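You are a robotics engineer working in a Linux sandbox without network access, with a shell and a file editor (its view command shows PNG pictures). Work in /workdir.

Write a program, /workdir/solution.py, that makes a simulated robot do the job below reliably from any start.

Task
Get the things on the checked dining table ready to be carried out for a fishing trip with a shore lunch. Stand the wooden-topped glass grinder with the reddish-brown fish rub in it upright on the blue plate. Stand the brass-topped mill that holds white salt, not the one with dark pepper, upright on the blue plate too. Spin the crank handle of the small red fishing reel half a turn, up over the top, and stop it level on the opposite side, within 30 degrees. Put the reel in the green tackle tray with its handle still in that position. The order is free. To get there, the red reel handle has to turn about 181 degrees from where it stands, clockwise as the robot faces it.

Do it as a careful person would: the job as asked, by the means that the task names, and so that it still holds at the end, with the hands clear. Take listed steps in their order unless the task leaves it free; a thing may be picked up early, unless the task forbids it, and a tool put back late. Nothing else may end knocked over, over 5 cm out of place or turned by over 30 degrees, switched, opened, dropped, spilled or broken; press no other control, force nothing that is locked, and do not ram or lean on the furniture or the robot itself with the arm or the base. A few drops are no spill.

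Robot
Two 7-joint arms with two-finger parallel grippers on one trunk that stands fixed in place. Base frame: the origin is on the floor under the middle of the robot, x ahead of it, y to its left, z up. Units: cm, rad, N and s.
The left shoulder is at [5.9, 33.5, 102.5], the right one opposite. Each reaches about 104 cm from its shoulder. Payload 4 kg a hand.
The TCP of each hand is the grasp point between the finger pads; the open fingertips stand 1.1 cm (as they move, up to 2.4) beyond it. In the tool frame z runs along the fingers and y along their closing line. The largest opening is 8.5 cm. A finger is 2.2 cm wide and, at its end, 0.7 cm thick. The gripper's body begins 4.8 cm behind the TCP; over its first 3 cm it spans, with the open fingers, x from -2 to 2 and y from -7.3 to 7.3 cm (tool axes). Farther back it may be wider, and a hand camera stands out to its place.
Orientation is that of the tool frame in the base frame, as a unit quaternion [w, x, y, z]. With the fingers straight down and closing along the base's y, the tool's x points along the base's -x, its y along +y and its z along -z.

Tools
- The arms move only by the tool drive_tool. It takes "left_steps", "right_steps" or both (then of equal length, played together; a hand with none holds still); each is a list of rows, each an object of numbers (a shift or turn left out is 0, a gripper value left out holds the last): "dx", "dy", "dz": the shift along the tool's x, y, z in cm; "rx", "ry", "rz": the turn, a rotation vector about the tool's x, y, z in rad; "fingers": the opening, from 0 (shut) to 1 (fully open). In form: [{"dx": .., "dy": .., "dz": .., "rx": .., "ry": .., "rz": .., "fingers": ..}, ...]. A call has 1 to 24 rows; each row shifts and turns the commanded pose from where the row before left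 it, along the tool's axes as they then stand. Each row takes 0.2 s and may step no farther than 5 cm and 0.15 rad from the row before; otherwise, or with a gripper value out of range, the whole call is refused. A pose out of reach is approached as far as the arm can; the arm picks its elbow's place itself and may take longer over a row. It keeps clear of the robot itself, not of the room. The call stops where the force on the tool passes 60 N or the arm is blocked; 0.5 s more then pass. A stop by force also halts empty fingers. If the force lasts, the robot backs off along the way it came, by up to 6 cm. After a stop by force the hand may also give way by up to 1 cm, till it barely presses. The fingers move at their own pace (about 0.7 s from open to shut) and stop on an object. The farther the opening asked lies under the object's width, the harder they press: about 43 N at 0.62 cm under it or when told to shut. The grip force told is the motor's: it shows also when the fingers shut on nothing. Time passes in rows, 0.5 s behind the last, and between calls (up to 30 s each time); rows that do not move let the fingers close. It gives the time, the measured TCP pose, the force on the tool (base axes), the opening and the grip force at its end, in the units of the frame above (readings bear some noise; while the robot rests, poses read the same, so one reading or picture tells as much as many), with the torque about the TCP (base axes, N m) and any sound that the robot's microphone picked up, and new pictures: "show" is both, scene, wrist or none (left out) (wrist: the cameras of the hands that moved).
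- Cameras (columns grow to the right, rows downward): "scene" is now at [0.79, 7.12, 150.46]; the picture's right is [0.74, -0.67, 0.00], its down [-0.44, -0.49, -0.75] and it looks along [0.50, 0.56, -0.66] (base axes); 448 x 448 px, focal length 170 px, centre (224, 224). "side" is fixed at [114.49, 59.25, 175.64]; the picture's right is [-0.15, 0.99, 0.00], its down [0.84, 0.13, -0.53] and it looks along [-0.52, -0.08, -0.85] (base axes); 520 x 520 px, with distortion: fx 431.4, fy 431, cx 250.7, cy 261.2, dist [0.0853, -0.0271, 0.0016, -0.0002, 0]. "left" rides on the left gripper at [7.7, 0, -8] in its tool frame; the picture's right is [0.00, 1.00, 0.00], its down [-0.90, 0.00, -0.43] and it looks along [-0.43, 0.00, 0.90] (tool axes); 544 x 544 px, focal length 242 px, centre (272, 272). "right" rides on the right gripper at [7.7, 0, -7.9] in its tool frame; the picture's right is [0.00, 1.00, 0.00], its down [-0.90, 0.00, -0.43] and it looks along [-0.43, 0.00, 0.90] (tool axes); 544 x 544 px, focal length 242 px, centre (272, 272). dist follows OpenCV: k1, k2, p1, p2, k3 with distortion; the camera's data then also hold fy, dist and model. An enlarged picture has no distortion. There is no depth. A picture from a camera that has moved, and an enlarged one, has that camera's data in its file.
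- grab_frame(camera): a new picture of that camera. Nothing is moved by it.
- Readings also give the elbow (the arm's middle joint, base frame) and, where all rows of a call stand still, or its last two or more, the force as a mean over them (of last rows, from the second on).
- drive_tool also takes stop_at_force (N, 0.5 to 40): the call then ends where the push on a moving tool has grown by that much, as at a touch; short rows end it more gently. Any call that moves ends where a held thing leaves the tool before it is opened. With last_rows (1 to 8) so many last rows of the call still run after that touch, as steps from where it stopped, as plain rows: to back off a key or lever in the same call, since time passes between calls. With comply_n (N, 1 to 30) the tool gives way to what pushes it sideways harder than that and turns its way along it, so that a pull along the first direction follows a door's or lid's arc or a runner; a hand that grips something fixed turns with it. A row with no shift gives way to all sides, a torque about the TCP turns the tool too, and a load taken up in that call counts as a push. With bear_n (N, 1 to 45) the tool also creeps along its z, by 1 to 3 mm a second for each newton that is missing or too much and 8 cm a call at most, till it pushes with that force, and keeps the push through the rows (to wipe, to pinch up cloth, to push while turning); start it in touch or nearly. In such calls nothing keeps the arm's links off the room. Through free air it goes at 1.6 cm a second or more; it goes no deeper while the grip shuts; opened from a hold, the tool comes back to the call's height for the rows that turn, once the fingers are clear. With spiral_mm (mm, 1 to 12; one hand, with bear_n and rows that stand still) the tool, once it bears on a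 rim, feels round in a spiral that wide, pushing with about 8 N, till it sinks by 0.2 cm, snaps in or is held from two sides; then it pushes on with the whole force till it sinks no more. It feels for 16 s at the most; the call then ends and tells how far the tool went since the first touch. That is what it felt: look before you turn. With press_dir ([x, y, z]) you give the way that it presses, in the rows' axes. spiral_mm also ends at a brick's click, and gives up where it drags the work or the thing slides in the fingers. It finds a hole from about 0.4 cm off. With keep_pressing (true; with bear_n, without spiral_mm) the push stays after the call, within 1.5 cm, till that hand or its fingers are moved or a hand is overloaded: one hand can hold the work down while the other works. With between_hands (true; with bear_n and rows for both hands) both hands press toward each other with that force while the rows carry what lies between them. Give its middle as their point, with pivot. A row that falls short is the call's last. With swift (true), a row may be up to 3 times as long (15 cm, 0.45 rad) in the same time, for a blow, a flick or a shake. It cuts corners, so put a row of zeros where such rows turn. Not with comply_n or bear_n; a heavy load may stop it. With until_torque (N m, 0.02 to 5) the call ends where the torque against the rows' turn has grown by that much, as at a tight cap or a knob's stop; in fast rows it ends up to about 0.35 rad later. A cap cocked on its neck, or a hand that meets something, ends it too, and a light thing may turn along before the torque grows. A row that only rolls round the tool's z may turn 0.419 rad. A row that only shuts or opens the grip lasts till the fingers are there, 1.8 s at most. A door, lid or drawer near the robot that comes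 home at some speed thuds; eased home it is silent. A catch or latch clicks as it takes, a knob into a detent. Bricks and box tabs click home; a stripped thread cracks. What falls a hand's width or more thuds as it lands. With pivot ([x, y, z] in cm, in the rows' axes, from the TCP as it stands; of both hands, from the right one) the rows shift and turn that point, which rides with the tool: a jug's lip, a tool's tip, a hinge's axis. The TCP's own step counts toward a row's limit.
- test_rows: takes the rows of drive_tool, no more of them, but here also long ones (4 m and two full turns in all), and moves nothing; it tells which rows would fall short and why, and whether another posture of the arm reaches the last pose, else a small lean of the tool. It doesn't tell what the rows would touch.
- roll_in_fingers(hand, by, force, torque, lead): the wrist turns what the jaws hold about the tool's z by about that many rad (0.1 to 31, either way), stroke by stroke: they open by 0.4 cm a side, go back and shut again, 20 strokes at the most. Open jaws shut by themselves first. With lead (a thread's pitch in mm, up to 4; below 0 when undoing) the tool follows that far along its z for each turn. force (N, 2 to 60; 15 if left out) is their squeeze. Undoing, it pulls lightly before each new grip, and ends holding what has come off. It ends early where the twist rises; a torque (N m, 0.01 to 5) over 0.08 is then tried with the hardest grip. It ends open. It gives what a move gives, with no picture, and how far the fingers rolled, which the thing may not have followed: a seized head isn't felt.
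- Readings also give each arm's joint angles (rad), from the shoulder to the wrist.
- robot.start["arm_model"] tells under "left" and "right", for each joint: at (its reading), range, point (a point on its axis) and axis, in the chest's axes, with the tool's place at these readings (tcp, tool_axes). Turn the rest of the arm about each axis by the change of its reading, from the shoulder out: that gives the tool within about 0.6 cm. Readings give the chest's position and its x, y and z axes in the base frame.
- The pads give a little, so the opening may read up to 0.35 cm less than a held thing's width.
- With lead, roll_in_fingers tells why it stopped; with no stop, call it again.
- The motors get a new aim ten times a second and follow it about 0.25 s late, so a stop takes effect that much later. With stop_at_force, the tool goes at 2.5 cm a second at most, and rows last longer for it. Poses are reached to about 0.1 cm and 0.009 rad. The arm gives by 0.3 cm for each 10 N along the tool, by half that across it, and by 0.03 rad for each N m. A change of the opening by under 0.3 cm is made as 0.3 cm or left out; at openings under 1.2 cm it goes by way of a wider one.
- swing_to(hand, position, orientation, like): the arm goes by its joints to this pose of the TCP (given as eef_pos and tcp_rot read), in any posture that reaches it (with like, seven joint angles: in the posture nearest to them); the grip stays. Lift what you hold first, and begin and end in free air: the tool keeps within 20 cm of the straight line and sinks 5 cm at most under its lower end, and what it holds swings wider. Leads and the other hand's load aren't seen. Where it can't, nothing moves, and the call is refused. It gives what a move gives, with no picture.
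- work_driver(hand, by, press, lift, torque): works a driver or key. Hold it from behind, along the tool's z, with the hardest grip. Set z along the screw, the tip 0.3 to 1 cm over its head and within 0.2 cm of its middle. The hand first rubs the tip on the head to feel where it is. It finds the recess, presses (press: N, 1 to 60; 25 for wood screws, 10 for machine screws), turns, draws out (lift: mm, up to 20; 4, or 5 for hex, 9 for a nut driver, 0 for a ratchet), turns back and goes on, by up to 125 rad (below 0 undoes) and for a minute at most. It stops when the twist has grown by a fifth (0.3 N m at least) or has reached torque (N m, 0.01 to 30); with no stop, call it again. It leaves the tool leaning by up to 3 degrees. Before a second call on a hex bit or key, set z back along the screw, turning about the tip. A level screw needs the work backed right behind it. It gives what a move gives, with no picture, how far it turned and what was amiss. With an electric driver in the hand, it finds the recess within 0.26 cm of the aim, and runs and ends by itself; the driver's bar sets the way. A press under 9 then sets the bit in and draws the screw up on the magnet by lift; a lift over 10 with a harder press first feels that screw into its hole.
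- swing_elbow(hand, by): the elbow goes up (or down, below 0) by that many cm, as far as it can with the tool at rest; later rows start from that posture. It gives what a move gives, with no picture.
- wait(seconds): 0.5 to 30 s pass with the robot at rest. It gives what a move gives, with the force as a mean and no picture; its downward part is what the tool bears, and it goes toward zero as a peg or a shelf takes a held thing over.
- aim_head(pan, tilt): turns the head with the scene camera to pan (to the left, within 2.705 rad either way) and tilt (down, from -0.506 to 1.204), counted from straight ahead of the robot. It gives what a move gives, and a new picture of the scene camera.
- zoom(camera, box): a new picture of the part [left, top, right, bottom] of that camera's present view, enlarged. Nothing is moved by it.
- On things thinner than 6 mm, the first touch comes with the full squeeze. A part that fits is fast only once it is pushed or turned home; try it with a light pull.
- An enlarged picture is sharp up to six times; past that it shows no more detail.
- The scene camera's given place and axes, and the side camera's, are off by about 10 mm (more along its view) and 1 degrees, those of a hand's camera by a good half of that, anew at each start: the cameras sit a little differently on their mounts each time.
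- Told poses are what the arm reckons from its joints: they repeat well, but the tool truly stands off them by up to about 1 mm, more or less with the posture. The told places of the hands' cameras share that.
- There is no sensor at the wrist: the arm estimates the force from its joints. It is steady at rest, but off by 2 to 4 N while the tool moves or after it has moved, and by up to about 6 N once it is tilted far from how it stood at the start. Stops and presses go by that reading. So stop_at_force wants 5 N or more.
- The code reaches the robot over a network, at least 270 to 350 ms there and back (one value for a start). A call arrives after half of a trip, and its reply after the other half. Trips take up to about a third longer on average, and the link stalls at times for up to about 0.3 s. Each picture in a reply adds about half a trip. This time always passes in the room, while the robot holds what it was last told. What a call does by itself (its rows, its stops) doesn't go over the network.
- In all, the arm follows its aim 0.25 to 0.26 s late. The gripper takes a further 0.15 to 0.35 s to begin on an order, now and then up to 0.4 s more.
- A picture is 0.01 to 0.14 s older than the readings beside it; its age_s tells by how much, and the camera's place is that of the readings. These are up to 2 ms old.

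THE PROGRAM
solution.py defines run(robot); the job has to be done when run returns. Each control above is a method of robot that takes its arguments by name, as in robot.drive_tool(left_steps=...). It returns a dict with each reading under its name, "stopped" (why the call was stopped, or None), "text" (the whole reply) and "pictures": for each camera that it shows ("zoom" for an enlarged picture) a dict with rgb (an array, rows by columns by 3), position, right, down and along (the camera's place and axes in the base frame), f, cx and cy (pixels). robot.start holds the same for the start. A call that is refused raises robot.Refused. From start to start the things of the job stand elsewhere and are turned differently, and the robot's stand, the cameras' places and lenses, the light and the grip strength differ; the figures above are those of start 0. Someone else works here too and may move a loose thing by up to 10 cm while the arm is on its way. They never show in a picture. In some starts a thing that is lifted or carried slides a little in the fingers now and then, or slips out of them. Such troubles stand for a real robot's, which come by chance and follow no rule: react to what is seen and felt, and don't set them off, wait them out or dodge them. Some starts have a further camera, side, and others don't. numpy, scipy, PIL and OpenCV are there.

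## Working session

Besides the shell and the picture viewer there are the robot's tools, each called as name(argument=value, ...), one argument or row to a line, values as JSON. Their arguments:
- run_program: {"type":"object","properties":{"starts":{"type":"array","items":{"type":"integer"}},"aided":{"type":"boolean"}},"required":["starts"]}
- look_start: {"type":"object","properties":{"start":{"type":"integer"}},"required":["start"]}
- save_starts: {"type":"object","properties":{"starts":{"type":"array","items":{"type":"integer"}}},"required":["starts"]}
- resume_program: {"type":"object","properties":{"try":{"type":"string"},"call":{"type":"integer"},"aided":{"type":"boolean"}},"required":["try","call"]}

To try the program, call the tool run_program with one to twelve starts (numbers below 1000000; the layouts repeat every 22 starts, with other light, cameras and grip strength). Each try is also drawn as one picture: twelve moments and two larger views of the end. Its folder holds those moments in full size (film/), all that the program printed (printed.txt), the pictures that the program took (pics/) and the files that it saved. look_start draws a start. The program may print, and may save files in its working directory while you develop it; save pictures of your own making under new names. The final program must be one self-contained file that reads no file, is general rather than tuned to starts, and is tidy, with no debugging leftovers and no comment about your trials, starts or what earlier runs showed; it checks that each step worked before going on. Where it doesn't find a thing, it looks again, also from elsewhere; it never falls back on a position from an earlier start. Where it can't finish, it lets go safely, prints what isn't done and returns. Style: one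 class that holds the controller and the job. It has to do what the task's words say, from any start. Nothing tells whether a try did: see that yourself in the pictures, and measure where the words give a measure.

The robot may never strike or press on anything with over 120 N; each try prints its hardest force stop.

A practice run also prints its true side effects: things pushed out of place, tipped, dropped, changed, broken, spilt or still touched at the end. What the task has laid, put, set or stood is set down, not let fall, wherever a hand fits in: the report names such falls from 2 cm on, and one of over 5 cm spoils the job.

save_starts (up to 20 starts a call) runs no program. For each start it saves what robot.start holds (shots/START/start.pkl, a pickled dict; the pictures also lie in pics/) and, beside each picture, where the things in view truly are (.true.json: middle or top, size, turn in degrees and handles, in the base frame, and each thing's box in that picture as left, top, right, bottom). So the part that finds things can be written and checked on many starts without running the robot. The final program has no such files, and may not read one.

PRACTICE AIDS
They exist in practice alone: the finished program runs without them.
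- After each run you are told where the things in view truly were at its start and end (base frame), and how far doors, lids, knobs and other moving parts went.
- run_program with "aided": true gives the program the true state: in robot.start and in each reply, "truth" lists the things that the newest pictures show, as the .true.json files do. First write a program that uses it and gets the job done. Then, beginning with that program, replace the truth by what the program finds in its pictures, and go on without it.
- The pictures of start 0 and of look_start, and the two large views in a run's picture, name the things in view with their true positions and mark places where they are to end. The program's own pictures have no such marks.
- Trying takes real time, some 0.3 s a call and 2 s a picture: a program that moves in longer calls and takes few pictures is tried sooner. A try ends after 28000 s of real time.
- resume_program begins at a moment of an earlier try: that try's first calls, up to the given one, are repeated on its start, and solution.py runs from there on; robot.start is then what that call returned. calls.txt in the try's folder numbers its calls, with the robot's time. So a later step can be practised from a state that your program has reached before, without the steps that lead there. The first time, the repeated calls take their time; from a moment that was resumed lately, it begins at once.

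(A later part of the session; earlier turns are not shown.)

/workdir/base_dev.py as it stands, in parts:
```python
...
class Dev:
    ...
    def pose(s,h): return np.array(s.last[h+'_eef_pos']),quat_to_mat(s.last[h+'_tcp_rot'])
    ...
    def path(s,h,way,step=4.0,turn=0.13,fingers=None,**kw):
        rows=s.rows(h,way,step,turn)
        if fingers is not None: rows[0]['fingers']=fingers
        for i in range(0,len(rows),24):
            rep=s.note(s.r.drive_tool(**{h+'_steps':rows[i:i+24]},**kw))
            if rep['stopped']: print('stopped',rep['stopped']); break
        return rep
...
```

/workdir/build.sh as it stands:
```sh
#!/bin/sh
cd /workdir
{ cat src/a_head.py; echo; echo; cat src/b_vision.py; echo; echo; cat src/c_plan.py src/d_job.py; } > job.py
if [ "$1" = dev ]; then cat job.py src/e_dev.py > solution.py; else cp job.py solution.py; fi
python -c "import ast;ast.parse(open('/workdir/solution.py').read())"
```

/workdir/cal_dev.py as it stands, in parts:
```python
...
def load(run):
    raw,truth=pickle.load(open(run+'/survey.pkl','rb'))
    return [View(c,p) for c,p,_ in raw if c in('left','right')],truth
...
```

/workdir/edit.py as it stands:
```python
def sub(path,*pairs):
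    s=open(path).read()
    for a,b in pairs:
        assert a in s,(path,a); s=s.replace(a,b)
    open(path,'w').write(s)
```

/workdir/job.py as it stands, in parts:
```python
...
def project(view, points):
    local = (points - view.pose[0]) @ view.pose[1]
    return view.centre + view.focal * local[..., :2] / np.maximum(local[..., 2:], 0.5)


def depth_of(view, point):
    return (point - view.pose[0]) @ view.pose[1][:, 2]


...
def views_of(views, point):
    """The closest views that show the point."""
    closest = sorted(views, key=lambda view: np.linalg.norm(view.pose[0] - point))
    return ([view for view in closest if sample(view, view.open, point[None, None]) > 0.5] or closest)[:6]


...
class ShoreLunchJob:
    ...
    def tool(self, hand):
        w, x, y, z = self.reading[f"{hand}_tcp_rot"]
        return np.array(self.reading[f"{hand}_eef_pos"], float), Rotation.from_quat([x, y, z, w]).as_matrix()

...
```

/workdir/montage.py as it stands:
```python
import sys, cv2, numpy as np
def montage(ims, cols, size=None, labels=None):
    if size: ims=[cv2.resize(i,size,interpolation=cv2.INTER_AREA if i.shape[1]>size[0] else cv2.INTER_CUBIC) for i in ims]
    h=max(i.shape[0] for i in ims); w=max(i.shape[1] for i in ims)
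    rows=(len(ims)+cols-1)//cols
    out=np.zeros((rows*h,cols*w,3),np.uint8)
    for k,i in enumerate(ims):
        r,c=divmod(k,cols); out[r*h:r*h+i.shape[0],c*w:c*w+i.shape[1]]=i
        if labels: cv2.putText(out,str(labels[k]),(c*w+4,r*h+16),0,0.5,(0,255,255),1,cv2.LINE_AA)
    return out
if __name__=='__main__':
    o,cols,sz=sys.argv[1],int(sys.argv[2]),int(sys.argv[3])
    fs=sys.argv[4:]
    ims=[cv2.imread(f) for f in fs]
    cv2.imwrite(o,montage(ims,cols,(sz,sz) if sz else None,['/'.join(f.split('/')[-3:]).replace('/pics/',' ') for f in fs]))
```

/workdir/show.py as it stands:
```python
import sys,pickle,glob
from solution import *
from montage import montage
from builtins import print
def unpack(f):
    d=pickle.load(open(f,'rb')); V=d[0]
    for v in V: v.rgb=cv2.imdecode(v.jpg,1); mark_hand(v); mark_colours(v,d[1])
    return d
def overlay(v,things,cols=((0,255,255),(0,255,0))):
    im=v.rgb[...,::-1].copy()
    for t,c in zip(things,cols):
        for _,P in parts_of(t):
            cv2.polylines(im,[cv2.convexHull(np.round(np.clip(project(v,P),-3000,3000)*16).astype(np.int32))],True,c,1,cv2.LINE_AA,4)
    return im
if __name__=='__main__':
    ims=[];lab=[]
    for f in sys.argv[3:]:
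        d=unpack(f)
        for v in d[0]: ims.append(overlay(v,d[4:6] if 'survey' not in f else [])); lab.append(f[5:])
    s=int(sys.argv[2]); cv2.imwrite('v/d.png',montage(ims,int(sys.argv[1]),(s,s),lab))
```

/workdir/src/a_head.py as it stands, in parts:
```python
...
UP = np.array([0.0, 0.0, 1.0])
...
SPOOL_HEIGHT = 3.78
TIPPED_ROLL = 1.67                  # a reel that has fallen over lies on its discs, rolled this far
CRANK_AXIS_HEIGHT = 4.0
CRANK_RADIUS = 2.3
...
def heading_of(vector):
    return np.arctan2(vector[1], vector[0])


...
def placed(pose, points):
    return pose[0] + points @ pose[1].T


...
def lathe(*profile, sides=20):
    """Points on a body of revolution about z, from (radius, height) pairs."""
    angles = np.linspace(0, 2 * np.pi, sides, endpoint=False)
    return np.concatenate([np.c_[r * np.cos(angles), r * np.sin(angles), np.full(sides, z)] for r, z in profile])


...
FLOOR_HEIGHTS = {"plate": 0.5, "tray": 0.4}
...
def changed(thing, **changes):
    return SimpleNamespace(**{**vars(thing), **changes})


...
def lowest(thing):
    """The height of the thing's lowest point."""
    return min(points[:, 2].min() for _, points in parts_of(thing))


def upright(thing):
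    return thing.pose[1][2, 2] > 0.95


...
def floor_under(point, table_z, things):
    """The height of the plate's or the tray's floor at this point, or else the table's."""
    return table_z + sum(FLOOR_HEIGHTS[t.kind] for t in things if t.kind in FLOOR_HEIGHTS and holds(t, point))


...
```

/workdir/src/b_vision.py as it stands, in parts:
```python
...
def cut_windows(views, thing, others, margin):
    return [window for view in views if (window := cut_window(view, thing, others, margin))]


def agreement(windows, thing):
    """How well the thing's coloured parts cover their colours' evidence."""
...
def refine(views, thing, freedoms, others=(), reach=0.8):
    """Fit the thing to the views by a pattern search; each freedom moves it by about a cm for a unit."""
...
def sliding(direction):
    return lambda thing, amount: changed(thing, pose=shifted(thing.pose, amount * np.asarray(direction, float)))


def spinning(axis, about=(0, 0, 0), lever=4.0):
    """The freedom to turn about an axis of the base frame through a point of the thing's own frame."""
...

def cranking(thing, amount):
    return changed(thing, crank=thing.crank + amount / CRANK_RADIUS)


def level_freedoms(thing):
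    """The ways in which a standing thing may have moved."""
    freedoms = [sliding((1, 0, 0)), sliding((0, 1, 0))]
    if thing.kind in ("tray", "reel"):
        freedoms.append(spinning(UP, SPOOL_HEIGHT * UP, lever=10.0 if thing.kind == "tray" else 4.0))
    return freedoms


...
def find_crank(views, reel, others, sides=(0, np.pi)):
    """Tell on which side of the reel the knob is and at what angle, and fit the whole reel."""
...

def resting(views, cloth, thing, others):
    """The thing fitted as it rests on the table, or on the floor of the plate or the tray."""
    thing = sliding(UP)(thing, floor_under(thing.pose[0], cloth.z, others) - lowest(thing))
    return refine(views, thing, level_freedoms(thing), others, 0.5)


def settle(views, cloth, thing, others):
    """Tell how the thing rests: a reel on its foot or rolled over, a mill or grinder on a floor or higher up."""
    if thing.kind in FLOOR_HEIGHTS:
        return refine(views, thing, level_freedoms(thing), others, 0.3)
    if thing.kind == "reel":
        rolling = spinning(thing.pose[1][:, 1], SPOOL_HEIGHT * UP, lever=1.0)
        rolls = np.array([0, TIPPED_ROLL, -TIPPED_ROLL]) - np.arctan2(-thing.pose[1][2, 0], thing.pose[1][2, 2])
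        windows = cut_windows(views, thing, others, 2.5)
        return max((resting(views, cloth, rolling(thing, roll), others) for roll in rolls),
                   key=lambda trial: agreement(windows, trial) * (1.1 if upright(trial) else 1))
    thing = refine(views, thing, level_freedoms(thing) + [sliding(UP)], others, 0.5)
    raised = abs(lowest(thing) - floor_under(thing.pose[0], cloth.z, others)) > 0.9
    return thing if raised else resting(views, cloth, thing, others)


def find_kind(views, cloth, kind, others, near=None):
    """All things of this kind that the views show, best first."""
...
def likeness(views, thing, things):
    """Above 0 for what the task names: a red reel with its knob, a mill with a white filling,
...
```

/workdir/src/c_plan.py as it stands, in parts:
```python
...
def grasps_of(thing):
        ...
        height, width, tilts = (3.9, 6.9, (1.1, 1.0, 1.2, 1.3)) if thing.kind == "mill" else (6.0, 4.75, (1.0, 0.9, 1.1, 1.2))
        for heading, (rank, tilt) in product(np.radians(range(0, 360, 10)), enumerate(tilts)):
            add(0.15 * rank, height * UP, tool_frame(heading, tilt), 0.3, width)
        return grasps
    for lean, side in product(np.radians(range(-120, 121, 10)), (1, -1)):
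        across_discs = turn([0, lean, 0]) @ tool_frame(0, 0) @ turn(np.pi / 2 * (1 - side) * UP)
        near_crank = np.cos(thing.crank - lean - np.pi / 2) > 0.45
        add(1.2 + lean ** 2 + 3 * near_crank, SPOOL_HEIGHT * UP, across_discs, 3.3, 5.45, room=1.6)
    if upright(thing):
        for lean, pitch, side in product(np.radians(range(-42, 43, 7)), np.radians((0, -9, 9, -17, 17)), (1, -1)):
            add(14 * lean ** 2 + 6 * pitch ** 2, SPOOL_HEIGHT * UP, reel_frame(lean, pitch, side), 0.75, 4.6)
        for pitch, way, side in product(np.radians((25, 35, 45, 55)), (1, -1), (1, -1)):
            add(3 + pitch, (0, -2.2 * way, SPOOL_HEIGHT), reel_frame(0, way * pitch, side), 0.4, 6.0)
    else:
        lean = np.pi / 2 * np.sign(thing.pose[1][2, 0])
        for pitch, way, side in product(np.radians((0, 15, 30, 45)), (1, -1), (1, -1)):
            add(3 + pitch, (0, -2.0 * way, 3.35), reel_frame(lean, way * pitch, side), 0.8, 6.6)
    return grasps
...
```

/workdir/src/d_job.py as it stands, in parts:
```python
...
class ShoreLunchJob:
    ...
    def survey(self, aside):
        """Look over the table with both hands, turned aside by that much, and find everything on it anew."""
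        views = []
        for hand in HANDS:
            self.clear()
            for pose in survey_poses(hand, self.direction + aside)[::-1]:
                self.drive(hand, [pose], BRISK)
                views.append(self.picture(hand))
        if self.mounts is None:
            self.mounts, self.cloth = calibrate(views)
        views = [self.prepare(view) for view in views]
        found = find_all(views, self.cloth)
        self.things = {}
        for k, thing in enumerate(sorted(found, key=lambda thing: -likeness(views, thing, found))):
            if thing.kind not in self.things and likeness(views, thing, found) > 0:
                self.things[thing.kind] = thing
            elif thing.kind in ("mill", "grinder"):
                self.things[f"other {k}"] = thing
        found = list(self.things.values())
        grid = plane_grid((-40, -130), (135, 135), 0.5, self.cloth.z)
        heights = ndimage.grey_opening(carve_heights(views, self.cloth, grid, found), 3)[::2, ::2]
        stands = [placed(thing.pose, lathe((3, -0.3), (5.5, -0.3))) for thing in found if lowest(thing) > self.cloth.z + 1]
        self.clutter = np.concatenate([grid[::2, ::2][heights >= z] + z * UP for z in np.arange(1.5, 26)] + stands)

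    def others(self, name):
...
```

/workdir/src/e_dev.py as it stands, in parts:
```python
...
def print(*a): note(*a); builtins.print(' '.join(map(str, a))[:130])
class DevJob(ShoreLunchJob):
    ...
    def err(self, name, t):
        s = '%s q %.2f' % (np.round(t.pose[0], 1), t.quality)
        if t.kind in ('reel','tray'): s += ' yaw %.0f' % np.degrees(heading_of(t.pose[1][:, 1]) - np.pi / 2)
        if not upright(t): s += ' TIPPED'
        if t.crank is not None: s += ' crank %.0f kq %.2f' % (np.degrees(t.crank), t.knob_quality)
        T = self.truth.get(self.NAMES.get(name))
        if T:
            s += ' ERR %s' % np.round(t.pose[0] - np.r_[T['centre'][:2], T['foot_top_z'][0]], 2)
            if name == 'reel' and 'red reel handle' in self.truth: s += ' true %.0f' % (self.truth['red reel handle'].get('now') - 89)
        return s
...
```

run_program(
  starts=[56,57,58,59,60,61,62,63],
  aided=true,
)

```text
start 56: the program ran to its end; ended at 466 s after 250 calls; force stops 0; side effects: none; picture: runs/019_start56/film.png
truly, at the start (base frame, cm): spice grinder middle [76.5, 13.7, 81.8], turned -80.0 degrees; enamel plate middle [75.4, 50.5, 77.1], turned 95.0 degrees; brass salt mill middle [98.8, 36.9, 82.7], turned -8.0 degrees; red reel handle middle [64.0, -14.5, 80.0], turned to 88.9 degrees (shut 0.0, open 360.0); casting reel middle [59.8, -12.8, 79.3], turned 79.0 degrees; sorting tray middle [94.6, -22.4, 77.5], turned 137.0 degrees
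truly, at the end (base frame, cm): spice grinder middle [76.5, 13.7, 81.8], turned -80.0 degrees; enamel plate middle [75.4, 50.5, 77.1], turned 95.0 degrees; brass salt mill middle [98.8, 36.9, 82.7], turned -8.0 degrees; red reel handle middle [95.9, -23.9, 80.3], turned to 273.5 degrees (shut 0.0, open 360.0); casting reel middle [92.6, -20.8, 79.7], turned 36.0 degrees; sorting tray middle [94.2, -22.4, 77.5], turned 137.0 degrees; crankbait lure middle [88.0, -61.0, 77.1], turned -18.0 degrees; crankbait lure middle [87.9, -67.8, 77.1], turned -22.0 degrees
truly, parts that move: red reel handle turns from 0 (shut) to 360 (open) degrees: 88.9 at the start, 84.8 to 311.8 on the way, 273.5 at the end; fly box lid turns from 0 (shut) to 110 (open) degrees: -0 at the start, -0 to -0 on the way, -0 at the end
STRESS drop at -3.8 outside
Looking anew, since the right hand didn't get there (the held thing left the tool).
All is done.

start 57: the program ran to its end; ended at 665 s after 346 calls; force stops 0; side effects: none; picture: runs/019_start57/film.png
truly, at the start (base frame, cm): spice grinder middle [79.4, 15.4, 81.8], turned 99.0 degrees; enamel plate middle [66.0, 36.2, 77.1], turned -53.0 degrees; brass salt mill middle [98.8, 32.0, 82.7], turned -8.0 degrees; red reel handle middle [92.0, -20.5, 80.0], turned to 88.9 degrees (shut 0.0, open 360.0); casting reel middle [91.7, -16.0, 79.3], turned 15.0 degrees; sorting tray middle [69.3, -23.8, 77.5], turned -64.0 degrees
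truly, at the end (base frame, cm): spice grinder middle [79.4, 15.4, 81.8], turned 99.0 degrees; enamel plate middle [66.0, 36.2, 77.1], turned -53.0 degrees; brass salt mill middle [98.8, 32.0, 82.7], turned -8.0 degrees; red reel handle middle [66.5, -42.8, 77.5], turned to 253.0 degrees (shut 0.0, open 360.0); casting reel middle [65.6, -39.3, 80.3], turned 1.0 degrees; sorting tray middle [69.4, -22.7, 77.5], turned -65.0 degrees; crankbait lure middle [88.0, -66.0, 77.1], turned -18.0 degrees
truly, parts that move: red reel handle turns from 0 (shut) to 360 (open) degrees: 88.9 at the start, 82.7 to 279.8 on the way, 253 at the end
STRESS drop at 2.7 outside
Looking anew, since the right hand didn't get there (the held thing left the tool).
#162 301s survey MISSING ['reel']
#192 358s survey MISSING ['reel']
#224 416s survey MISSING ['reel']
#254 473s survey MISSING ['reel']
#282 529s survey MISSING ['reel']
#312 589s survey MISSING ['reel']
#344 651s survey MISSING ['reel']
Not done: the reel's handle isn't turned; the reel isn't in the tray.

start 58: the program ran to its end; ended at 538 s after 271 calls; force stops 0; side effects: none; picture: runs/019_start58/film.png
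truly, at the start (base frame, cm): spice grinder middle [83.1, 12.2, 81.8], turned -86.0 degrees; enamel plate middle [63.9, 6.9, 77.1], turned -178.0 degrees; brass salt mill middle [98.8, 16.3, 82.7], turned -8.0 degrees; red reel handle middle [89.6, -15.7, 80.0], turned to 88.9 degrees (shut 0.0, open 360.0); casting reel middle [85.5, -13.9, 79.3], turned 77.0 degrees; sorting tray middle [72.0, -31.8, 77.5], turned 98.0 degrees
truly, at the end (base frame, cm): spice grinder middle [83.1, 12.2, 81.8], turned -86.0 degrees; enamel plate middle [63.9, 6.9, 77.1], turned -178.0 degrees; brass salt mill middle [98.8, 16.3, 82.7], turned -8.0 degrees; red reel handle middle [81.8, -25.9, 77.8], turned to 81.6 degrees (shut 0.0, open 360.0); casting reel middle [78.2, -25.3, 80.5], turned 96.0 degrees; sorting tray middle [68.2, -32.6, 77.5], turned 103.0 degrees; crankbait lure middle [88.0, -61.0, 77.1], turned -18.0 degrees; crankbait lure middle [87.9, -67.8, 77.1], turned -22.0 degrees
truly, parts that move: red reel handle turns from 0 (shut) to 360 (open) degrees: 88.9 at the start, 79.5 to 88.9 on the way, 81.6 at the end
Looking anew, since the right hand didn't get there (stopped in row 3 (right hand): the held thing left the tool; the commanded po
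#87 157s survey MISSING ['reel']
#117 221s survey MISSING ['reel']
#149 284s survey MISSING ['reel']
#179 342s survey MISSING ['reel']
#207 398s survey MISSING ['reel']
#237 457s survey MISSING ['reel']
#269 522s survey MISSING ['reel']
Not done: the reel's handle isn't turned; the reel isn't in the tray.

start 59: the program ran to its end; ended at 370 s after 214 calls; force stops 0; side effects: none; picture: runs/019_start59/film.png
truly, at the start (base frame, cm): spice grinder middle [77.9, 8.0, 81.8], turned -2.0 degrees; enamel plate middle [71.2, 29.8, 77.1], turned -89.0 degrees; brass salt mill middle [98.8, 14.1, 82.7], turned -8.0 degrees; red reel handle middle [85.8, -17.5, 80.0], turned to 88.9 degrees (shut 0.0, open 360.0); casting reel middle [81.5, -18.7, 79.3], turned 117.0 degrees; sorting tray middle [65.4, -45.5, 77.5], turned 87.0 degrees
truly, at the end (base frame, cm): spice grinder middle [77.9, 8.0, 81.8], turned -2.0 degrees; enamel plate middle [71.2, 29.8, 77.1], turned -89.0 degrees; brass salt mill middle [98.8, 14.1, 82.7], turned -8.0 degrees; red reel handle middle [67.0, -50.0, 80.4], turned to 266.7 degrees (shut 0.0, open 360.0); casting reel middle [65.3, -45.9, 79.7], turned 12.0 degrees; sorting tray middle [65.4, -46.0, 77.5], turned 87.0 degrees; crankbait lure middle [88.0, -61.0, 77.1], turned -18.0 degrees; crankbait lure middle [87.9, -67.8, 77.1], turned -22.0 degrees
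truly, parts that move: red reel handle turns from 0 (shut) to 360 (open) degrees: 88.9 at the start, 87.8 to 290.2 on the way, 266.7 at the end
STRESS drop at 0.6 outside
Looking anew, since the right hand didn't get there (the held thing left the tool).
All is done.

start 60: the program ran to its end; ended at 635 s after 333 calls; force stops 0; side effects: none; picture: runs/019_start60/film.png
truly, at the start (base frame, cm): spice grinder middle [90.9, 24.8, 81.8], turned 163.0 degrees; enamel plate middle [65.3, 22.2, 77.1], turned -4.0 degrees; brass salt mill middle [98.8, 13.2, 82.7], turned -8.0 degrees; red reel handle middle [67.9, -3.8, 80.0], turned to 88.9 degrees (shut 0.0, open 360.0); casting reel middle [64.1, -6.3, 79.3], turned 134.0 degrees; sorting tray middle [91.1, -50.6, 77.5], turned -174.0 degrees
truly, at the end (base frame, cm): spice grinder middle [90.9, 24.8, 81.8], turned 163.0 degrees; enamel plate middle [65.3, 22.2, 77.1], turned -4.0 degrees; brass salt mill middle [98.8, 13.2, 82.7], turned -8.0 degrees; red reel handle middle [84.8, -37.8, 78.4], turned to 292.9 degrees (shut 0.0, open 360.0); casting reel middle [84.3, -41.4, 81.1], turned 171.0 degrees; sorting tray middle [91.4, -51.3, 77.5], turned -172.0 degrees; crankbait lure middle [88.0, -66.0, 77.1], turned -18.0 degrees; crankbait lure middle [87.9, -72.8, 77.1], turned -22.0 degrees
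truly, parts that move: red reel handle turns from 0 (shut) to 360 (open) degrees: 88.9 at the start, 88.4 to 292.9 on the way, 292.9 at the end
STRESS drop at 1.2 outside
Looking anew, since the right hand didn't get there (the held thing left the tool).
#149 268s survey MISSING ['reel']
#179 323s survey MISSING ['reel']
#211 384s survey MISSING ['reel']
#241 440s survey MISSING ['reel']
#269 496s survey MISSING ['reel']
#299 557s survey MISSING ['reel']
#331 618s survey MISSING ['reel']
Not done: the reel's handle isn't turned; the reel isn't in the tray.

start 61: the program ran to its end; ended at 435 s after 225 calls; force stops 0; side effects: none; picture: runs/019_start61/film.png
truly, at the start (base frame, cm): spice grinder middle [80.8, 7.0, 81.8], turned 68.0 degrees; enamel plate middle [69.9, 31.9, 77.1], turned 110.0 degrees; brass salt mill middle [98.8, 29.6, 82.7], turned -8.0 degrees; red reel handle middle [68.2, -19.8, 80.0], turned to 88.9 degrees (shut 0.0, open 360.0); casting reel middle [71.6, -16.8, 79.3], turned -37.0 degrees; sorting tray middle [90.4, -34.9, 77.5], turned 52.0 degrees
truly, at the end (base frame, cm): spice grinder middle [80.8, 7.0, 81.8], turned 68.0 degrees; enamel plate middle [69.9, 31.9, 77.1], turned 110.0 degrees; brass salt mill middle [98.8, 29.6, 82.7], turned -8.0 degrees; red reel handle middle [89.5, -39.3, 80.3], turned to 276.5 degrees (shut 0.0, open 360.0); casting reel middle [90.5, -34.9, 79.7], turned -24.0 degrees; sorting tray middle [90.4, -34.9, 77.5], turned 51.0 degrees; crankbait lure middle [88.0, -71.0, 77.1], turned -18.0 degrees
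truly, parts that move: red reel handle turns from 0 (shut) to 360 (open) degrees: 88.9 at the start, 88.9 to 292.2 on the way, 276.5 at the end
STRESS drop at 1.5 outside
Looking anew, since the right hand didn't get there (the held thing left the tool).
All is done.

start 62: the program ran to its end; ended at 366 s after 198 calls; force stops 0; side effects: none; picture: runs/019_start62/film.png
truly, at the start (base frame, cm): spice grinder middle [77.0, 29.3, 81.8], turned 39.0 degrees; enamel plate middle [66.9, 52.8, 77.1], turned -171.0 degrees; brass salt mill middle [98.8, 33.0, 82.7], turned -8.0 degrees; red reel handle middle [64.6, -2.7, 80.0], turned to 88.9 degrees (shut 0.0, open 360.0); casting reel middle [60.1, -2.0, 79.3], turned 92.0 degrees; sorting tray middle [88.0, -41.9, 77.5], turned 120.0 degrees
truly, at the end (base frame, cm): spice grinder middle [77.0, 29.3, 81.8], turned 39.0 degrees; enamel plate middle [66.9, 52.8, 77.1], turned -171.0 degrees; brass salt mill middle [98.8, 33.0, 82.7], turned -8.0 degrees; red reel handle middle [89.8, -46.6, 80.2], turned to 279.7 degrees (shut 0.0, open 360.0); casting reel middle [88.2, -42.4, 79.7], turned 11.0 degrees; sorting tray middle [88.1, -42.3, 77.5], turned 121.0 degrees; crankbait lure middle [88.0, -61.0, 77.1], turned -18.0 degrees; crankbait lure middle [87.9, -67.8, 77.1], turned -22.0 degrees
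truly, parts that move: red reel handle turns from 0 (shut) to 360 (open) degrees: 88.9 at the start, 87.8 to 279.7 on the way, 279.7 at the end
STRESS drop at 3.9 outside
Looking anew, since the right hand didn't get there (the held thing left the tool).
All is done.

start 63: the program ran to its end; ended at 616 s after 313 calls; force stops 0; side effects: none; picture: runs/019_start63/film.png
truly, at the start (base frame, cm): spice grinder middle [80.4, -3.9, 81.8], turned -92.0 degrees; enamel plate middle [72.1, 32.3, 77.1], turned 115.0 degrees; brass salt mill middle [98.8, 21.9, 82.7], turned -8.0 degrees; red reel handle middle [62.9, -22.1, 80.0], turned to 88.9 degrees (shut 0.0, open 360.0); casting reel middle [61.8, -26.5, 79.3], turned 176.0 degrees; sorting tray middle [65.9, -51.6, 77.5], turned 121.0 degrees
truly, at the end (base frame, cm): spice grinder middle [80.4, -3.9, 81.8], turned -92.0 degrees; enamel plate middle [72.1, 32.3, 77.1], turned 115.0 degrees; brass salt mill middle [98.8, 21.9, 82.7], turned -8.0 degrees; red reel handle middle [60.4, -34.9, 77.9], turned to 286.6 degrees (shut 0.0, open 360.0); casting reel middle [63.1, -37.6, 80.4], turned -149.0 degrees; sorting tray middle [66.6, -53.0, 77.5], turned 122.0 degrees; crankbait lure middle [88.0, -61.0, 77.1], turned -18.0 degrees; crankbait lure middle [87.9, -67.8, 77.1], turned -22.0 degrees
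truly, parts that move: red reel handle turns from 0 (shut) to 360 (open) degrees: 88.9 at the start, 88.7 to 289.2 on the way, 286.6 at the end
STRESS drop at -0.0 outside
Looking anew, since the right hand didn't get there (the held thing left the tool).
#129 241s survey MISSING ['reel']
#159 302s survey MISSING ['reel']
#191 363s survey MISSING ['reel']
#221 423s survey MISSING ['reel']
#249 478s survey MISSING ['reel']
#279 537s survey MISSING ['reel']
#311 599s survey MISSING ['reel']
Not done: the reel's handle isn't turned; the reel isn't in the tray.
```

```bash
cd /workdir && cat > crop_reel.py <<'EOF'
import sys
from show import *
ims=[];lab=[]
for f in sys.argv[1:]:
    V,cloth,things,truth=unpack(f)[:4]
    c=np.array(truth['casting reel']['centre'])
    print(f,{k:v for k,v in truth['casting reel'].items() if k!='box'})
    for v in views_of(V,c)[:5]:
        u=project(v,c); r=10*v.focal/depth_of(v,c)
        M=np.array([[160/r,0,160-u[0]*160/r],[0,160/r,160-u[1]*160/r]])
        ims.append(cv2.warpAffine(v.rgb[...,::-1].copy(),M,(320,320),flags=cv2.INTER_CUBIC)); lab.append(f[9:21])
cv2.imwrite('v/d.png',montage(ims,5,(320,320),lab))
EOF
python crop_reel.py runs/019_start57/162_survey.pkl runs/019_start58/087_survey.pkl runs/019_start60/149_survey.pkl runs/019_start63/129_survey.pkl; grep -v "^      " runs/019_start58/log.txt | cut -c1-170 | head -14
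```

```text
runs/019_start57/162_survey.pkl {'name': 'casting reel', 'centre': [65.6, -39.3, 80.3], 'size': [6.6, 5.6, 6.7], 'yaw': 1.0, 'tilt': 49, 'foot_top_z': [76.0, 84.7]}
runs/019_start58/087_survey.pkl {'name': 'casting reel', 'centre': [78.2, -25.3, 80.5], 'size': [6.6, 5.6, 6.7], 'yaw': 96.0, 'tilt': 45, 'foot_top_z': [76.0, 85.1]}
runs/019_start60/149_survey.pkl {'name': 'casting reel', 'centre': [84.3, -41.4, 81.1], 'size': [6.6, 5.6, 6.7], 'yaw': 171.0, 'tilt': 41, 'foot_top_z': [76.0, 86.1]}
runs/019_start63/129_survey.pkl {'name': 'casting reel', 'centre': [63.1, -37.6, 80.4], 'size': [6.6, 5.6, 6.7], 'yaw': -149.0, 'tilt': 38, 'foot_top_z': [76.0, 84.7]}
#32 54s survey clutter 4896
#32 54s crank plan None
#33 54s plan reel None right cost 4.6 w 4.6 [ 85.3 -14.   80.4] tilt 22 head 25 -> [ 64.7 -64.   80.4] tilt 22 head 8
#35 80s track reel [ 85.5 -13.9  76. ] q 0.80 yaw 77 crank -2 kq 0.73 ERR [ 0.03 -0.02 -0.03] true -0 moved 0.04
#37 84s track reel [ 85.5 -13.9  76. ] q 0.78 yaw 77 crank -2 kq 0.69 ERR [ 0.03  0.01 -0.03] true -0 moved 0.04
#39 87s track reel [ 85.6 -13.9  76. ] q 0.71 yaw 77 crank -2 kq 0.66 ERR [ 0.07 -0.02 -0.03] true -0 moved 0.05
  #53 stopped: stopped in row 3 (right hand): the held thing left the tool; the commanded pose is now the measured one
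Looking anew, since the right hand didn't get there (stopped in row 3 (right hand): the held thing left the tool; the commanded pose is now the measured one).
#87 157s survey clutter 5432
#87 157s survey MISSING ['reel']
#117 221s survey clutter 5297
#117 221s survey MISSING ['reel']
#149 284s survey clutter 5376
#149 284s survey MISSING ['reel']
```

View /workdir/v/d.png

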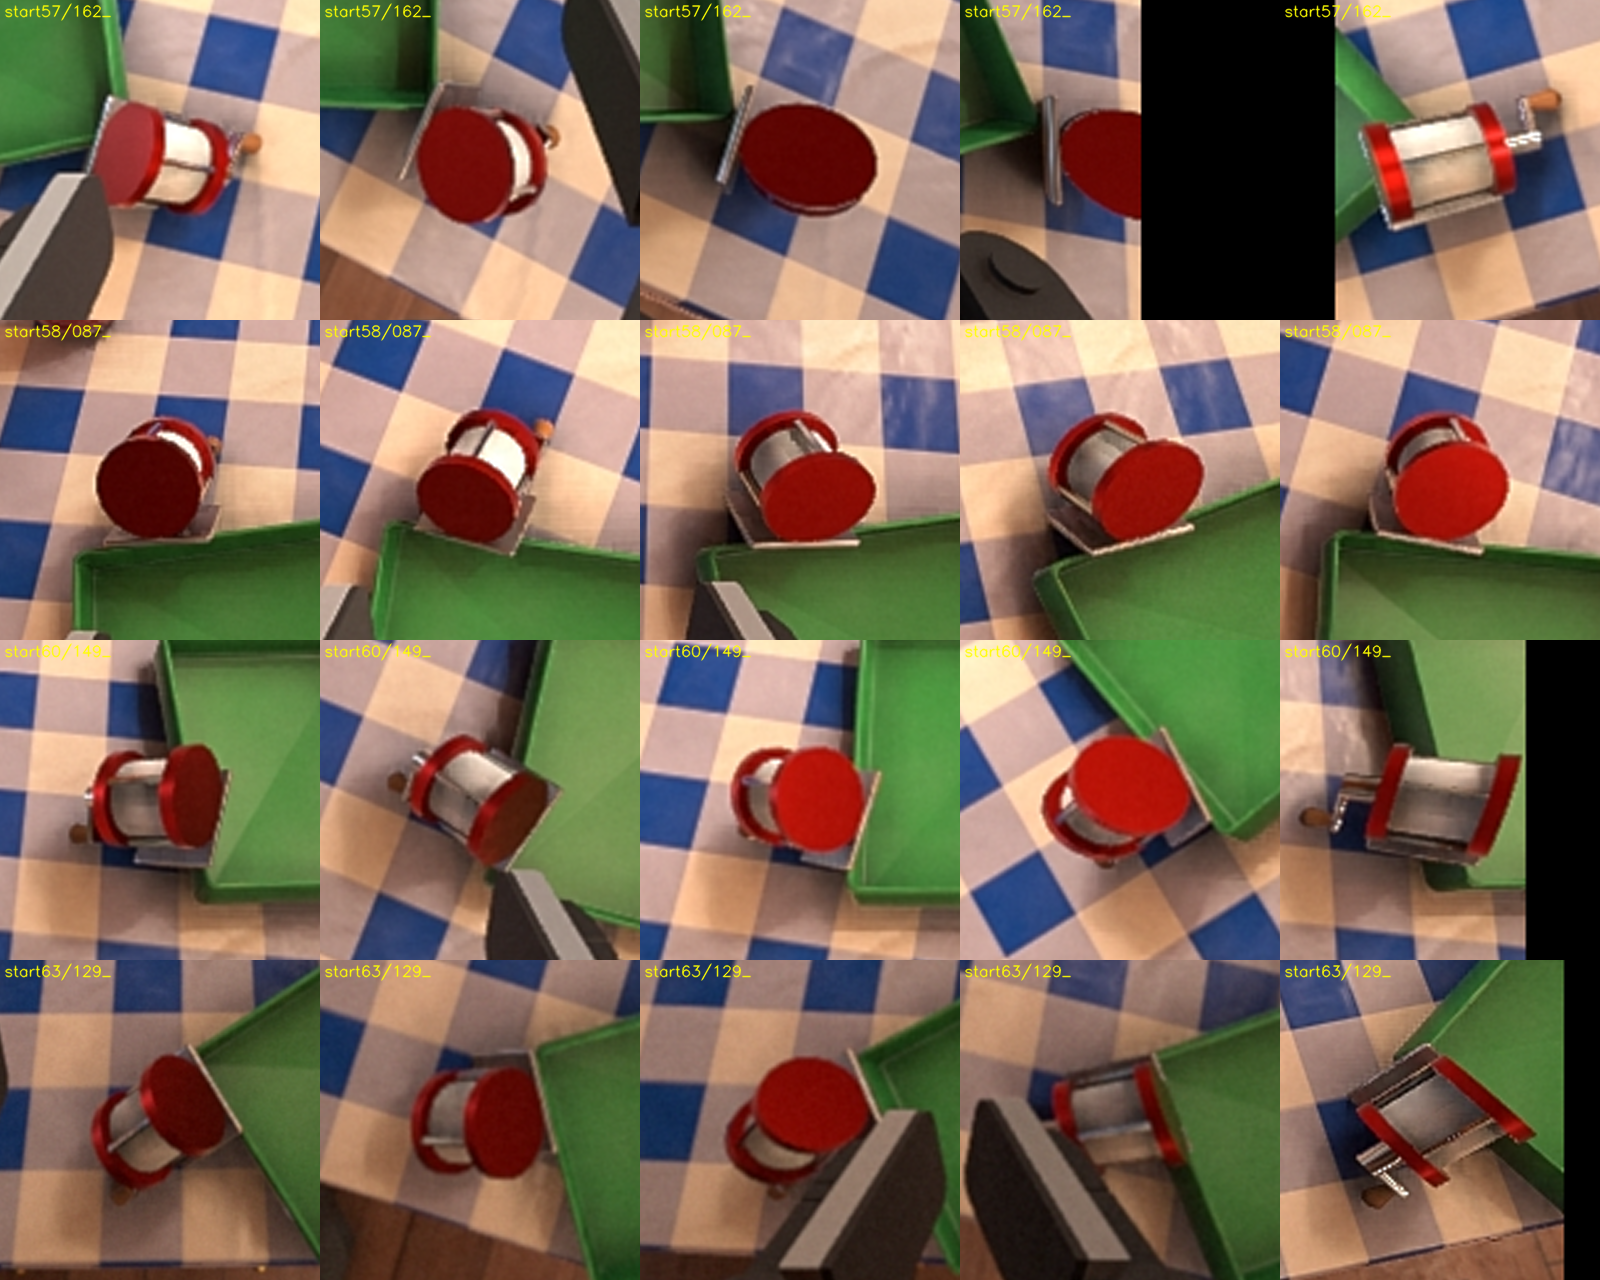

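```bash
cd /workdir && cat > dbg10.py <<'EOF'
import sys,pickle,glob
import numpy as np
for f in sorted(glob.glob(sys.argv[1]+'/*load_reel.pkl')):
    d=pickle.load(open(f,'rb')); T=d[3]
    print(f[-18:],np.round(d[0][0].tool[0],1),'gap %.2f'%d[0][0].gap,'reel',T['casting reel']['centre'],T['casting reel'].get('tilt'),T['casting reel']['foot_top_z'],'tray',T['sorting tray']['centre'],'fit q %.2f'%d[5].quality,np.round(d[5].pose[0]-d[4].pose[0],1))
EOF
python dbg10.py runs/019_start58; sed -n 40,56p runs/019_start58/calls.txt
echo; for f in runs/01[1-9]_start*/log.txt; do awk -v f=$f '/ plan (reel|mill|grinder)/{split($1,a,"#"); n=a[2]; what=$4} /left the tool; the commanded pose is now the measured one$/{split($1,a,"#"); print f, what, "calls after plan:", a[2]-n, $6}' $f; done
```

```text
/043_load_reel.pkl [ 85.  -14.2  82.2] gap 4.51 reel [85.2, -14.0, 81.2] 0 [77.8, 84.5] tray [72.0, -31.8, 77.5] fit q 0.65 [0. 0. 0.]
/046_load_reel.pkl [ 84.3 -15.9  84.6] gap 4.51 reel [84.6, -15.7, 83.5] 0 [80.1, 86.9] tray [72.0, -31.8, 77.5] fit q 0.67 [0.  0.  0.1]
/048_load_reel.pkl [ 83.4 -18.3  84.6] gap 4.51 reel [83.6, -18.2, 83.5] 0 [80.2, 86.9] tray [72.0, -31.8, 77.5] fit q 0.65 [0.  0.  0.1]
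/050_load_reel.pkl [ 82.  -21.7  84.8] gap 4.51 reel [82.2, -21.5, 83.6] 0 [80.2, 87.0] tray [72.0, -31.8, 77.5] fit q 0.61 [0.  0.  0.1]
/052_load_reel.pkl [ 81.  -24.2  84.7] gap 4.48 reel [81.2, -24.0, 83.4] 3 [79.8, 86.9] tray [72.0, -31.8, 77.5] fit q 0.57 [ 0.   0.  -0.1]
40 89.9 s drive_tool
41 90.3 s grab_frame
42 91.6 s drive_tool
43 92.0 s grab_frame
44 92.9 s test_rows
45 94.9 s drive_tool
46 95.2 s grab_frame
47 97.1 s drive_tool
48 97.5 s grab_frame
49 99.3 s drive_tool
50 99.7 s grab_frame
51 101.4 s drive_tool
52 101.8 s grab_frame
53 104.3 s drive_tool
54 105.3 s drive_tool
55 106.3 s drive_tool
56 107.8 s drive_tool

runs/016_start6/log.txt reel calls after plan: 16 4
runs/017_start15/log.txt reel calls after plan: 12 6
runs/017_start16/log.txt reel calls after plan: 14 6
runs/017_start16/log.txt reel calls after plan: 12 10
runs/018_start48/log.txt mill calls after plan: 12 9
runs/019_start58/log.txt reel calls after plan: 20 3
```

```bash
cd /workdir && cat > /tmp/e.py <<'EOF'
import sys; sys.path.insert(0,'/workdir')
from edit import sub
sub('/workdir/src/a_head.py',
('''TIPPED_ROLL = 1.67                  # a reel that has fallen over lies on its discs, rolled this far
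''','''REEL_ROLLS = (0, 0.7, -0.7, 1.67, -1.67)    # on its foot, leaning on something, lying on its discs
PROPPED_PITCH = 0.75                # a reel that has fallen onto its crank
'''))
sub('/workdir/src/b_vision.py',
('''def cranking(thing, amount):''','''def pitching(thing, amount):
    return spinning(thing.pose[1][:, 0], SPOOL_HEIGHT * UP)(thing, amount)


def cranking(thing, amount):'''),
('''def resting(views, cloth, thing, others):
    """The thing fitted as it rests on the table, or on the floor of the plate or the tray."""
    thing = sliding(UP)(thing, floor_under(thing.pose[0], cloth.z, others) - lowest(thing))
    return refine(views, thing, level_freedoms(thing), others, 0.5)


def settle(views, cloth, thing, others):
    """Tell how the thing rests: a reel on its foot or rolled over, a mill or grinder on a floor or higher up."""
    if thing.kind in FLOOR_HEIGHTS:
        return refine(views, thing, level_freedoms(thing), others, 0.3)
    if thing.kind == "reel":
        rolling = spinning(thing.pose[1][:, 1], SPOOL_HEIGHT * UP, lever=1.0)
        rolls = np.array([0, TIPPED_ROLL, -TIPPED_ROLL]) - np.arctan2(-thing.pose[1][2, 0], thing.pose[1][2, 2])
        windows = cut_windows(views, thing, others, 2.5)
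        return max((resting(views, cloth, rolling(thing, roll), others) for roll in rolls),
                   key=lambda trial: agreement(windows, trial) * (1.1 if upright(trial) else 1))
    thing = refine(views, thing, level_freedoms(thing) + [sliding(UP)], others, 0.5)
    raised = abs(lowest(thing) - floor_under(thing.pose[0], cloth.z, others)) > 0.9
    return thing if raised else resting(views, cloth, thing, others)
''','''def settle_reel(views, cloth, reel, others):
    """Tell how the reel rests: on its foot, rolled over, or with one end propped up."""
    middle = placed(reel.pose, SPOOL_HEIGHT * UP)

    def laid(yaw, pitch, roll):
        rotation = Rotation.from_euler("ZXY", (yaw, pitch, roll)).as_matrix()
        trial = changed(reel, pose=(middle - SPOOL_HEIGHT * rotation[:, 2], rotation))
        return sliding(UP)(trial, floor_under(middle, cloth.z, others) - lowest(trial))

    windows = cut_windows(views, reel, others, 3.5)
    propped = max((laid(yaw, PROPPED_PITCH, 0) for yaw in np.radians(range(0, 360, 30))),
                  key=lambda trial: agreement(windows, trial))
    propped = refine(views, propped, level_freedoms(reel) + [sliding(UP), pitching], others, 1.0)
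    yaw = heading_of(reel.pose[1][:, 1]) - np.pi / 2
    fits = [refine(views, laid(yaw, 0, roll), level_freedoms(reel), others, 0.5) for roll in REEL_ROLLS]
    if abs(propped.pose[1][2, 1]) > 0.3:
        fits.append(propped)
    return max(fits, key=lambda trial: agreement(windows, trial) + 0.1 * abs(agreement(windows, trial)) * upright(trial))


def settle(views, cloth, thing, others):
    """Fit the thing as it rests; a mill or grinder may stand on the table, on the plate or higher up."""
    if thing.kind == "reel":
        return settle_reel(views, cloth, thing, others)
    if thing.kind not in FLOOR_HEIGHTS:
        thing = refine(views, thing, level_freedoms(thing) + [sliding(UP)], others, 0.5)
        clearance = lowest(thing) - floor_under(thing.pose[0], cloth.z, others)
        if abs(clearance) < 0.9:
            thing = sliding(UP)(thing, -clearance)
    return refine(views, thing, level_freedoms(thing), others, 0.4)
'''))
sub('/workdir/src/c_plan.py',
('''    if upright(thing):
        for lean, pitch, side''','''    if abs(thing.pose[1][2, 0]) < 0.8:
        for lean, pitch, side'''))
sub('/workdir/src/d_job.py',
('''        stands = [placed(thing.pose, lathe((3, -0.3), (5.5, -0.3))) for thing in found if lowest(thing) > self.cloth.z + 1]
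''','''        stands = [placed(thing.pose, lathe((3, -0.3), (5.5, -0.3))) for thing in found
                  if thing.kind != "reel" and lowest(thing) > self.cloth.z + 1]
'''))
sub('/workdir/src/e_dev.py',("s += ' TIPPED'","s += ' TIPPED p%.0f r%.0f' % tuple(Rotation.from_matrix(t.pose[1]).as_euler('ZXY', degrees=True)[1:])"))
EOF
python /tmp/e.py && ./build.sh dev && cat > test_reel.py <<'EOF'
import sys,time
from show import *
from multiprocessing import Pool
def one(f):
    V,cloth,things,truth=unpack(f)[:4]
    T=truth['casting reel']; p=np.array(T['centre']); t0=time.time()
    oth=[o for o in things.values() if o.kind!='reel']
    c=find_kind(V,cloth,'reel',oth); s=''
    for k,t in enumerate(c):
        ch=views_of(V,placed(t.pose,4*UP)); o=oth+c[:k]+c[k+1:]
        t=find_crank(ch,settle(ch,cloth,t,o),o)
        e=placed(t.pose,3.3*UP)-p
        s+=' | q%.2f L%.2f'%(t.quality,likeness(V,t,[]))
        if np.linalg.norm(e)<6: s+=' err %s ypr %s c%.0f'%(np.round(e,1),np.round(Rotation.from_matrix(t.pose[1]).as_euler('ZXY',degrees=True)),np.degrees(t.crank))
    return '%s %.0fs true yaw %.0f tilt %s c%.0f'%(f[5:-11],time.time()-t0,T['yaw'],T.get('tilt'),truth['red reel handle']['now']-89)+s
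if __name__=='__main__':
    with Pool(2) as P:
        for s in P.imap(one,sys.argv[1:]): print(s,flush=True)
EOF
python test_reel.py $(for s in 57 58 60 63; do ls runs/019_start$s/*survey.pkl | sed -n '2p;3p;4p'; done) $(for s in 56 59 61 62; do ls runs/019_start$s/*survey.pkl | sed -n '2,$p'; done) runs/016*/*survey.pkl
```

```text
019_start57/162 15s true yaw 1 tilt 49 c164 | q0.82 L0.69 err [-0.   0.2 -0.3] ypr [ 2. 47. -0.] c163 | q0.38 L-0.22
019_start57/192 12s true yaw 1 tilt 49 c164 | q0.79 L0.67 err [-0.   0.1 -0.4] ypr [ 3. 47. -0.] c161 | q0.31 L-0.31
019_start57/224 15s true yaw 1 tilt 49 c164 | q0.80 L0.55 err [ 0.   0.2 -0.2] ypr [ 2. 49.  0.] c157 | q0.38 L-0.28
019_start58/087 13s true yaw 96 tilt 45 c-7 | q0.80 L0.35 err [-0.   0.  -0.2] ypr [91. 44.  0.] c-5 | q0.32 L-0.26
019_start58/117 16s true yaw 96 tilt 45 c-7 | q0.79 L0.38 err [-0.   0.  -0.1] ypr [92. 43.  0.] c-9 | q0.39 L-0.24 | q0.39 L-0.21
019_start58/149 16s true yaw 96 tilt 45 c-7 | q0.79 L0.30 err [-0.1  0.  -0.2] ypr [91. 43. -0.] c-9 | q0.38 L-0.22
019_start60/149 12s true yaw 171 tilt 41 c204 | q0.73 L0.41 err [ 0.  -0.1 -0.5] ypr [160.  36.   0.] c221 | q0.32 L-0.22
019_start60/179 12s true yaw 171 tilt 41 c204 | q0.72 L0.43 err [ 0.  -0.1 -0.4] ypr [159.  37.   0.] c225 | q0.30 L-0.23
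019_start60/211 14s true yaw 171 tilt 41 c204 | q0.76 L0.48 err [-0.1 -0.  -0.4] ypr [160.  37.   0.] c222 | q0.42 L-0.17 | q0.34 L-0.31
019_start63/129 14s true yaw -149 tilt 38 c198 | q0.80 L0.76 err [ 0.1 -0.1 -0.3] ypr [-148.   38.   -0.] c196 | q0.38 L-0.24
019_start63/159 15s true yaw -149 tilt 38 c198 | q0.69 L0.45 err [ 0.  -0.1 -0.4] ypr [-149.   36.   -0.] c198 | q0.30 L-0.30
019_start63/191 15s true yaw -149 tilt 38 c198 | q0.81 L0.68 err [ 0.1 -0.2 -0.3] ypr [-148.   38.   -0.] c192 | q0.30 L-0.29
019_start56/135 14s true yaw 48 tilt 24 c215 | q0.65 L0.47 err [0.1 0.3 0.2] ypr [ 50.   0. -40.] c-82 | q0.38 L-0.18
019_start56/248 15s true yaw 36 tilt 0 c184 | q0.61 L0.54 err [ 0.1  0.1 -0.1] ypr [37.  0.  0.] c182 | q0.31 L-0.32
019_start59/147 12s true yaw -67 tilt 94 c173 | q0.65 L0.49 err [ 0.  -0.2 -0.1] ypr [106.   0.  96.] c168 | q0.32 L-0.31
019_start59/212 12s true yaw 12 tilt 0 c178 | q0.51 L0.58 err [-0.   0.1 -0. ] ypr [13.  0.  0.] c174 | q0.30 L-0.34
019_start61/120 17s true yaw -81 tilt 101 c200 | q0.62 L0.32 err [ 0.  -0.2 -0.2] ypr [99.  0. 96.] c197 | q0.37 L-0.19 | q0.37 L-0.27
019_start61/223 13s true yaw -24 tilt 0 c188 | q0.45 L0.49 err [-0.1  0.  -0. ] ypr [-24.   0.   0.] c176 | q0.30 L-0.21
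019_start62/133 18s true yaw 43 tilt 0 c190 | q0.73 L0.68 err [-0.1  0.  -0.1] ypr [44.  0.  0.] c191 | q0.39 L-0.18 | q0.37 L-0.23
019_start62/196 13s true yaw 11 tilt 0 c191 | q0.43 L0.44 err [ 0.  -0.  -0.1] ypr [11.  0.  0.] c189 | q0.31 L-0.30multiprocessing.pool.RemoteTraceback: 
"""
Traceback (most recent call last):
  File "/workdir/test_reel.py", line 5, in one
    V,cloth,things,truth=unpack(f)[:4]
                         ~~~~~~^^^
  File "/workdir/show.py", line 6, in unpack
    d=pickle.load(open(f,'rb')); V=d[0]
                  ~~~~^^^^^^^^
FileNotFoundError: [Errno 2] No such file or directory: 'runs/016*/*survey.pkl'
"""

The above exception was the direct cause of the following exception:

Traceback (most recent call last):
  File "/workdir/test_reel.py", line 18, in <module>
    for s in P.imap(one,sys.argv[1:]): print(s,flush=True)
             ~~~~~~^^^^^^^^^^^^^^^^^^
FileNotFoundError: [Errno 2] No such file or directory: 'runs/016*/*survey.pkl'
```

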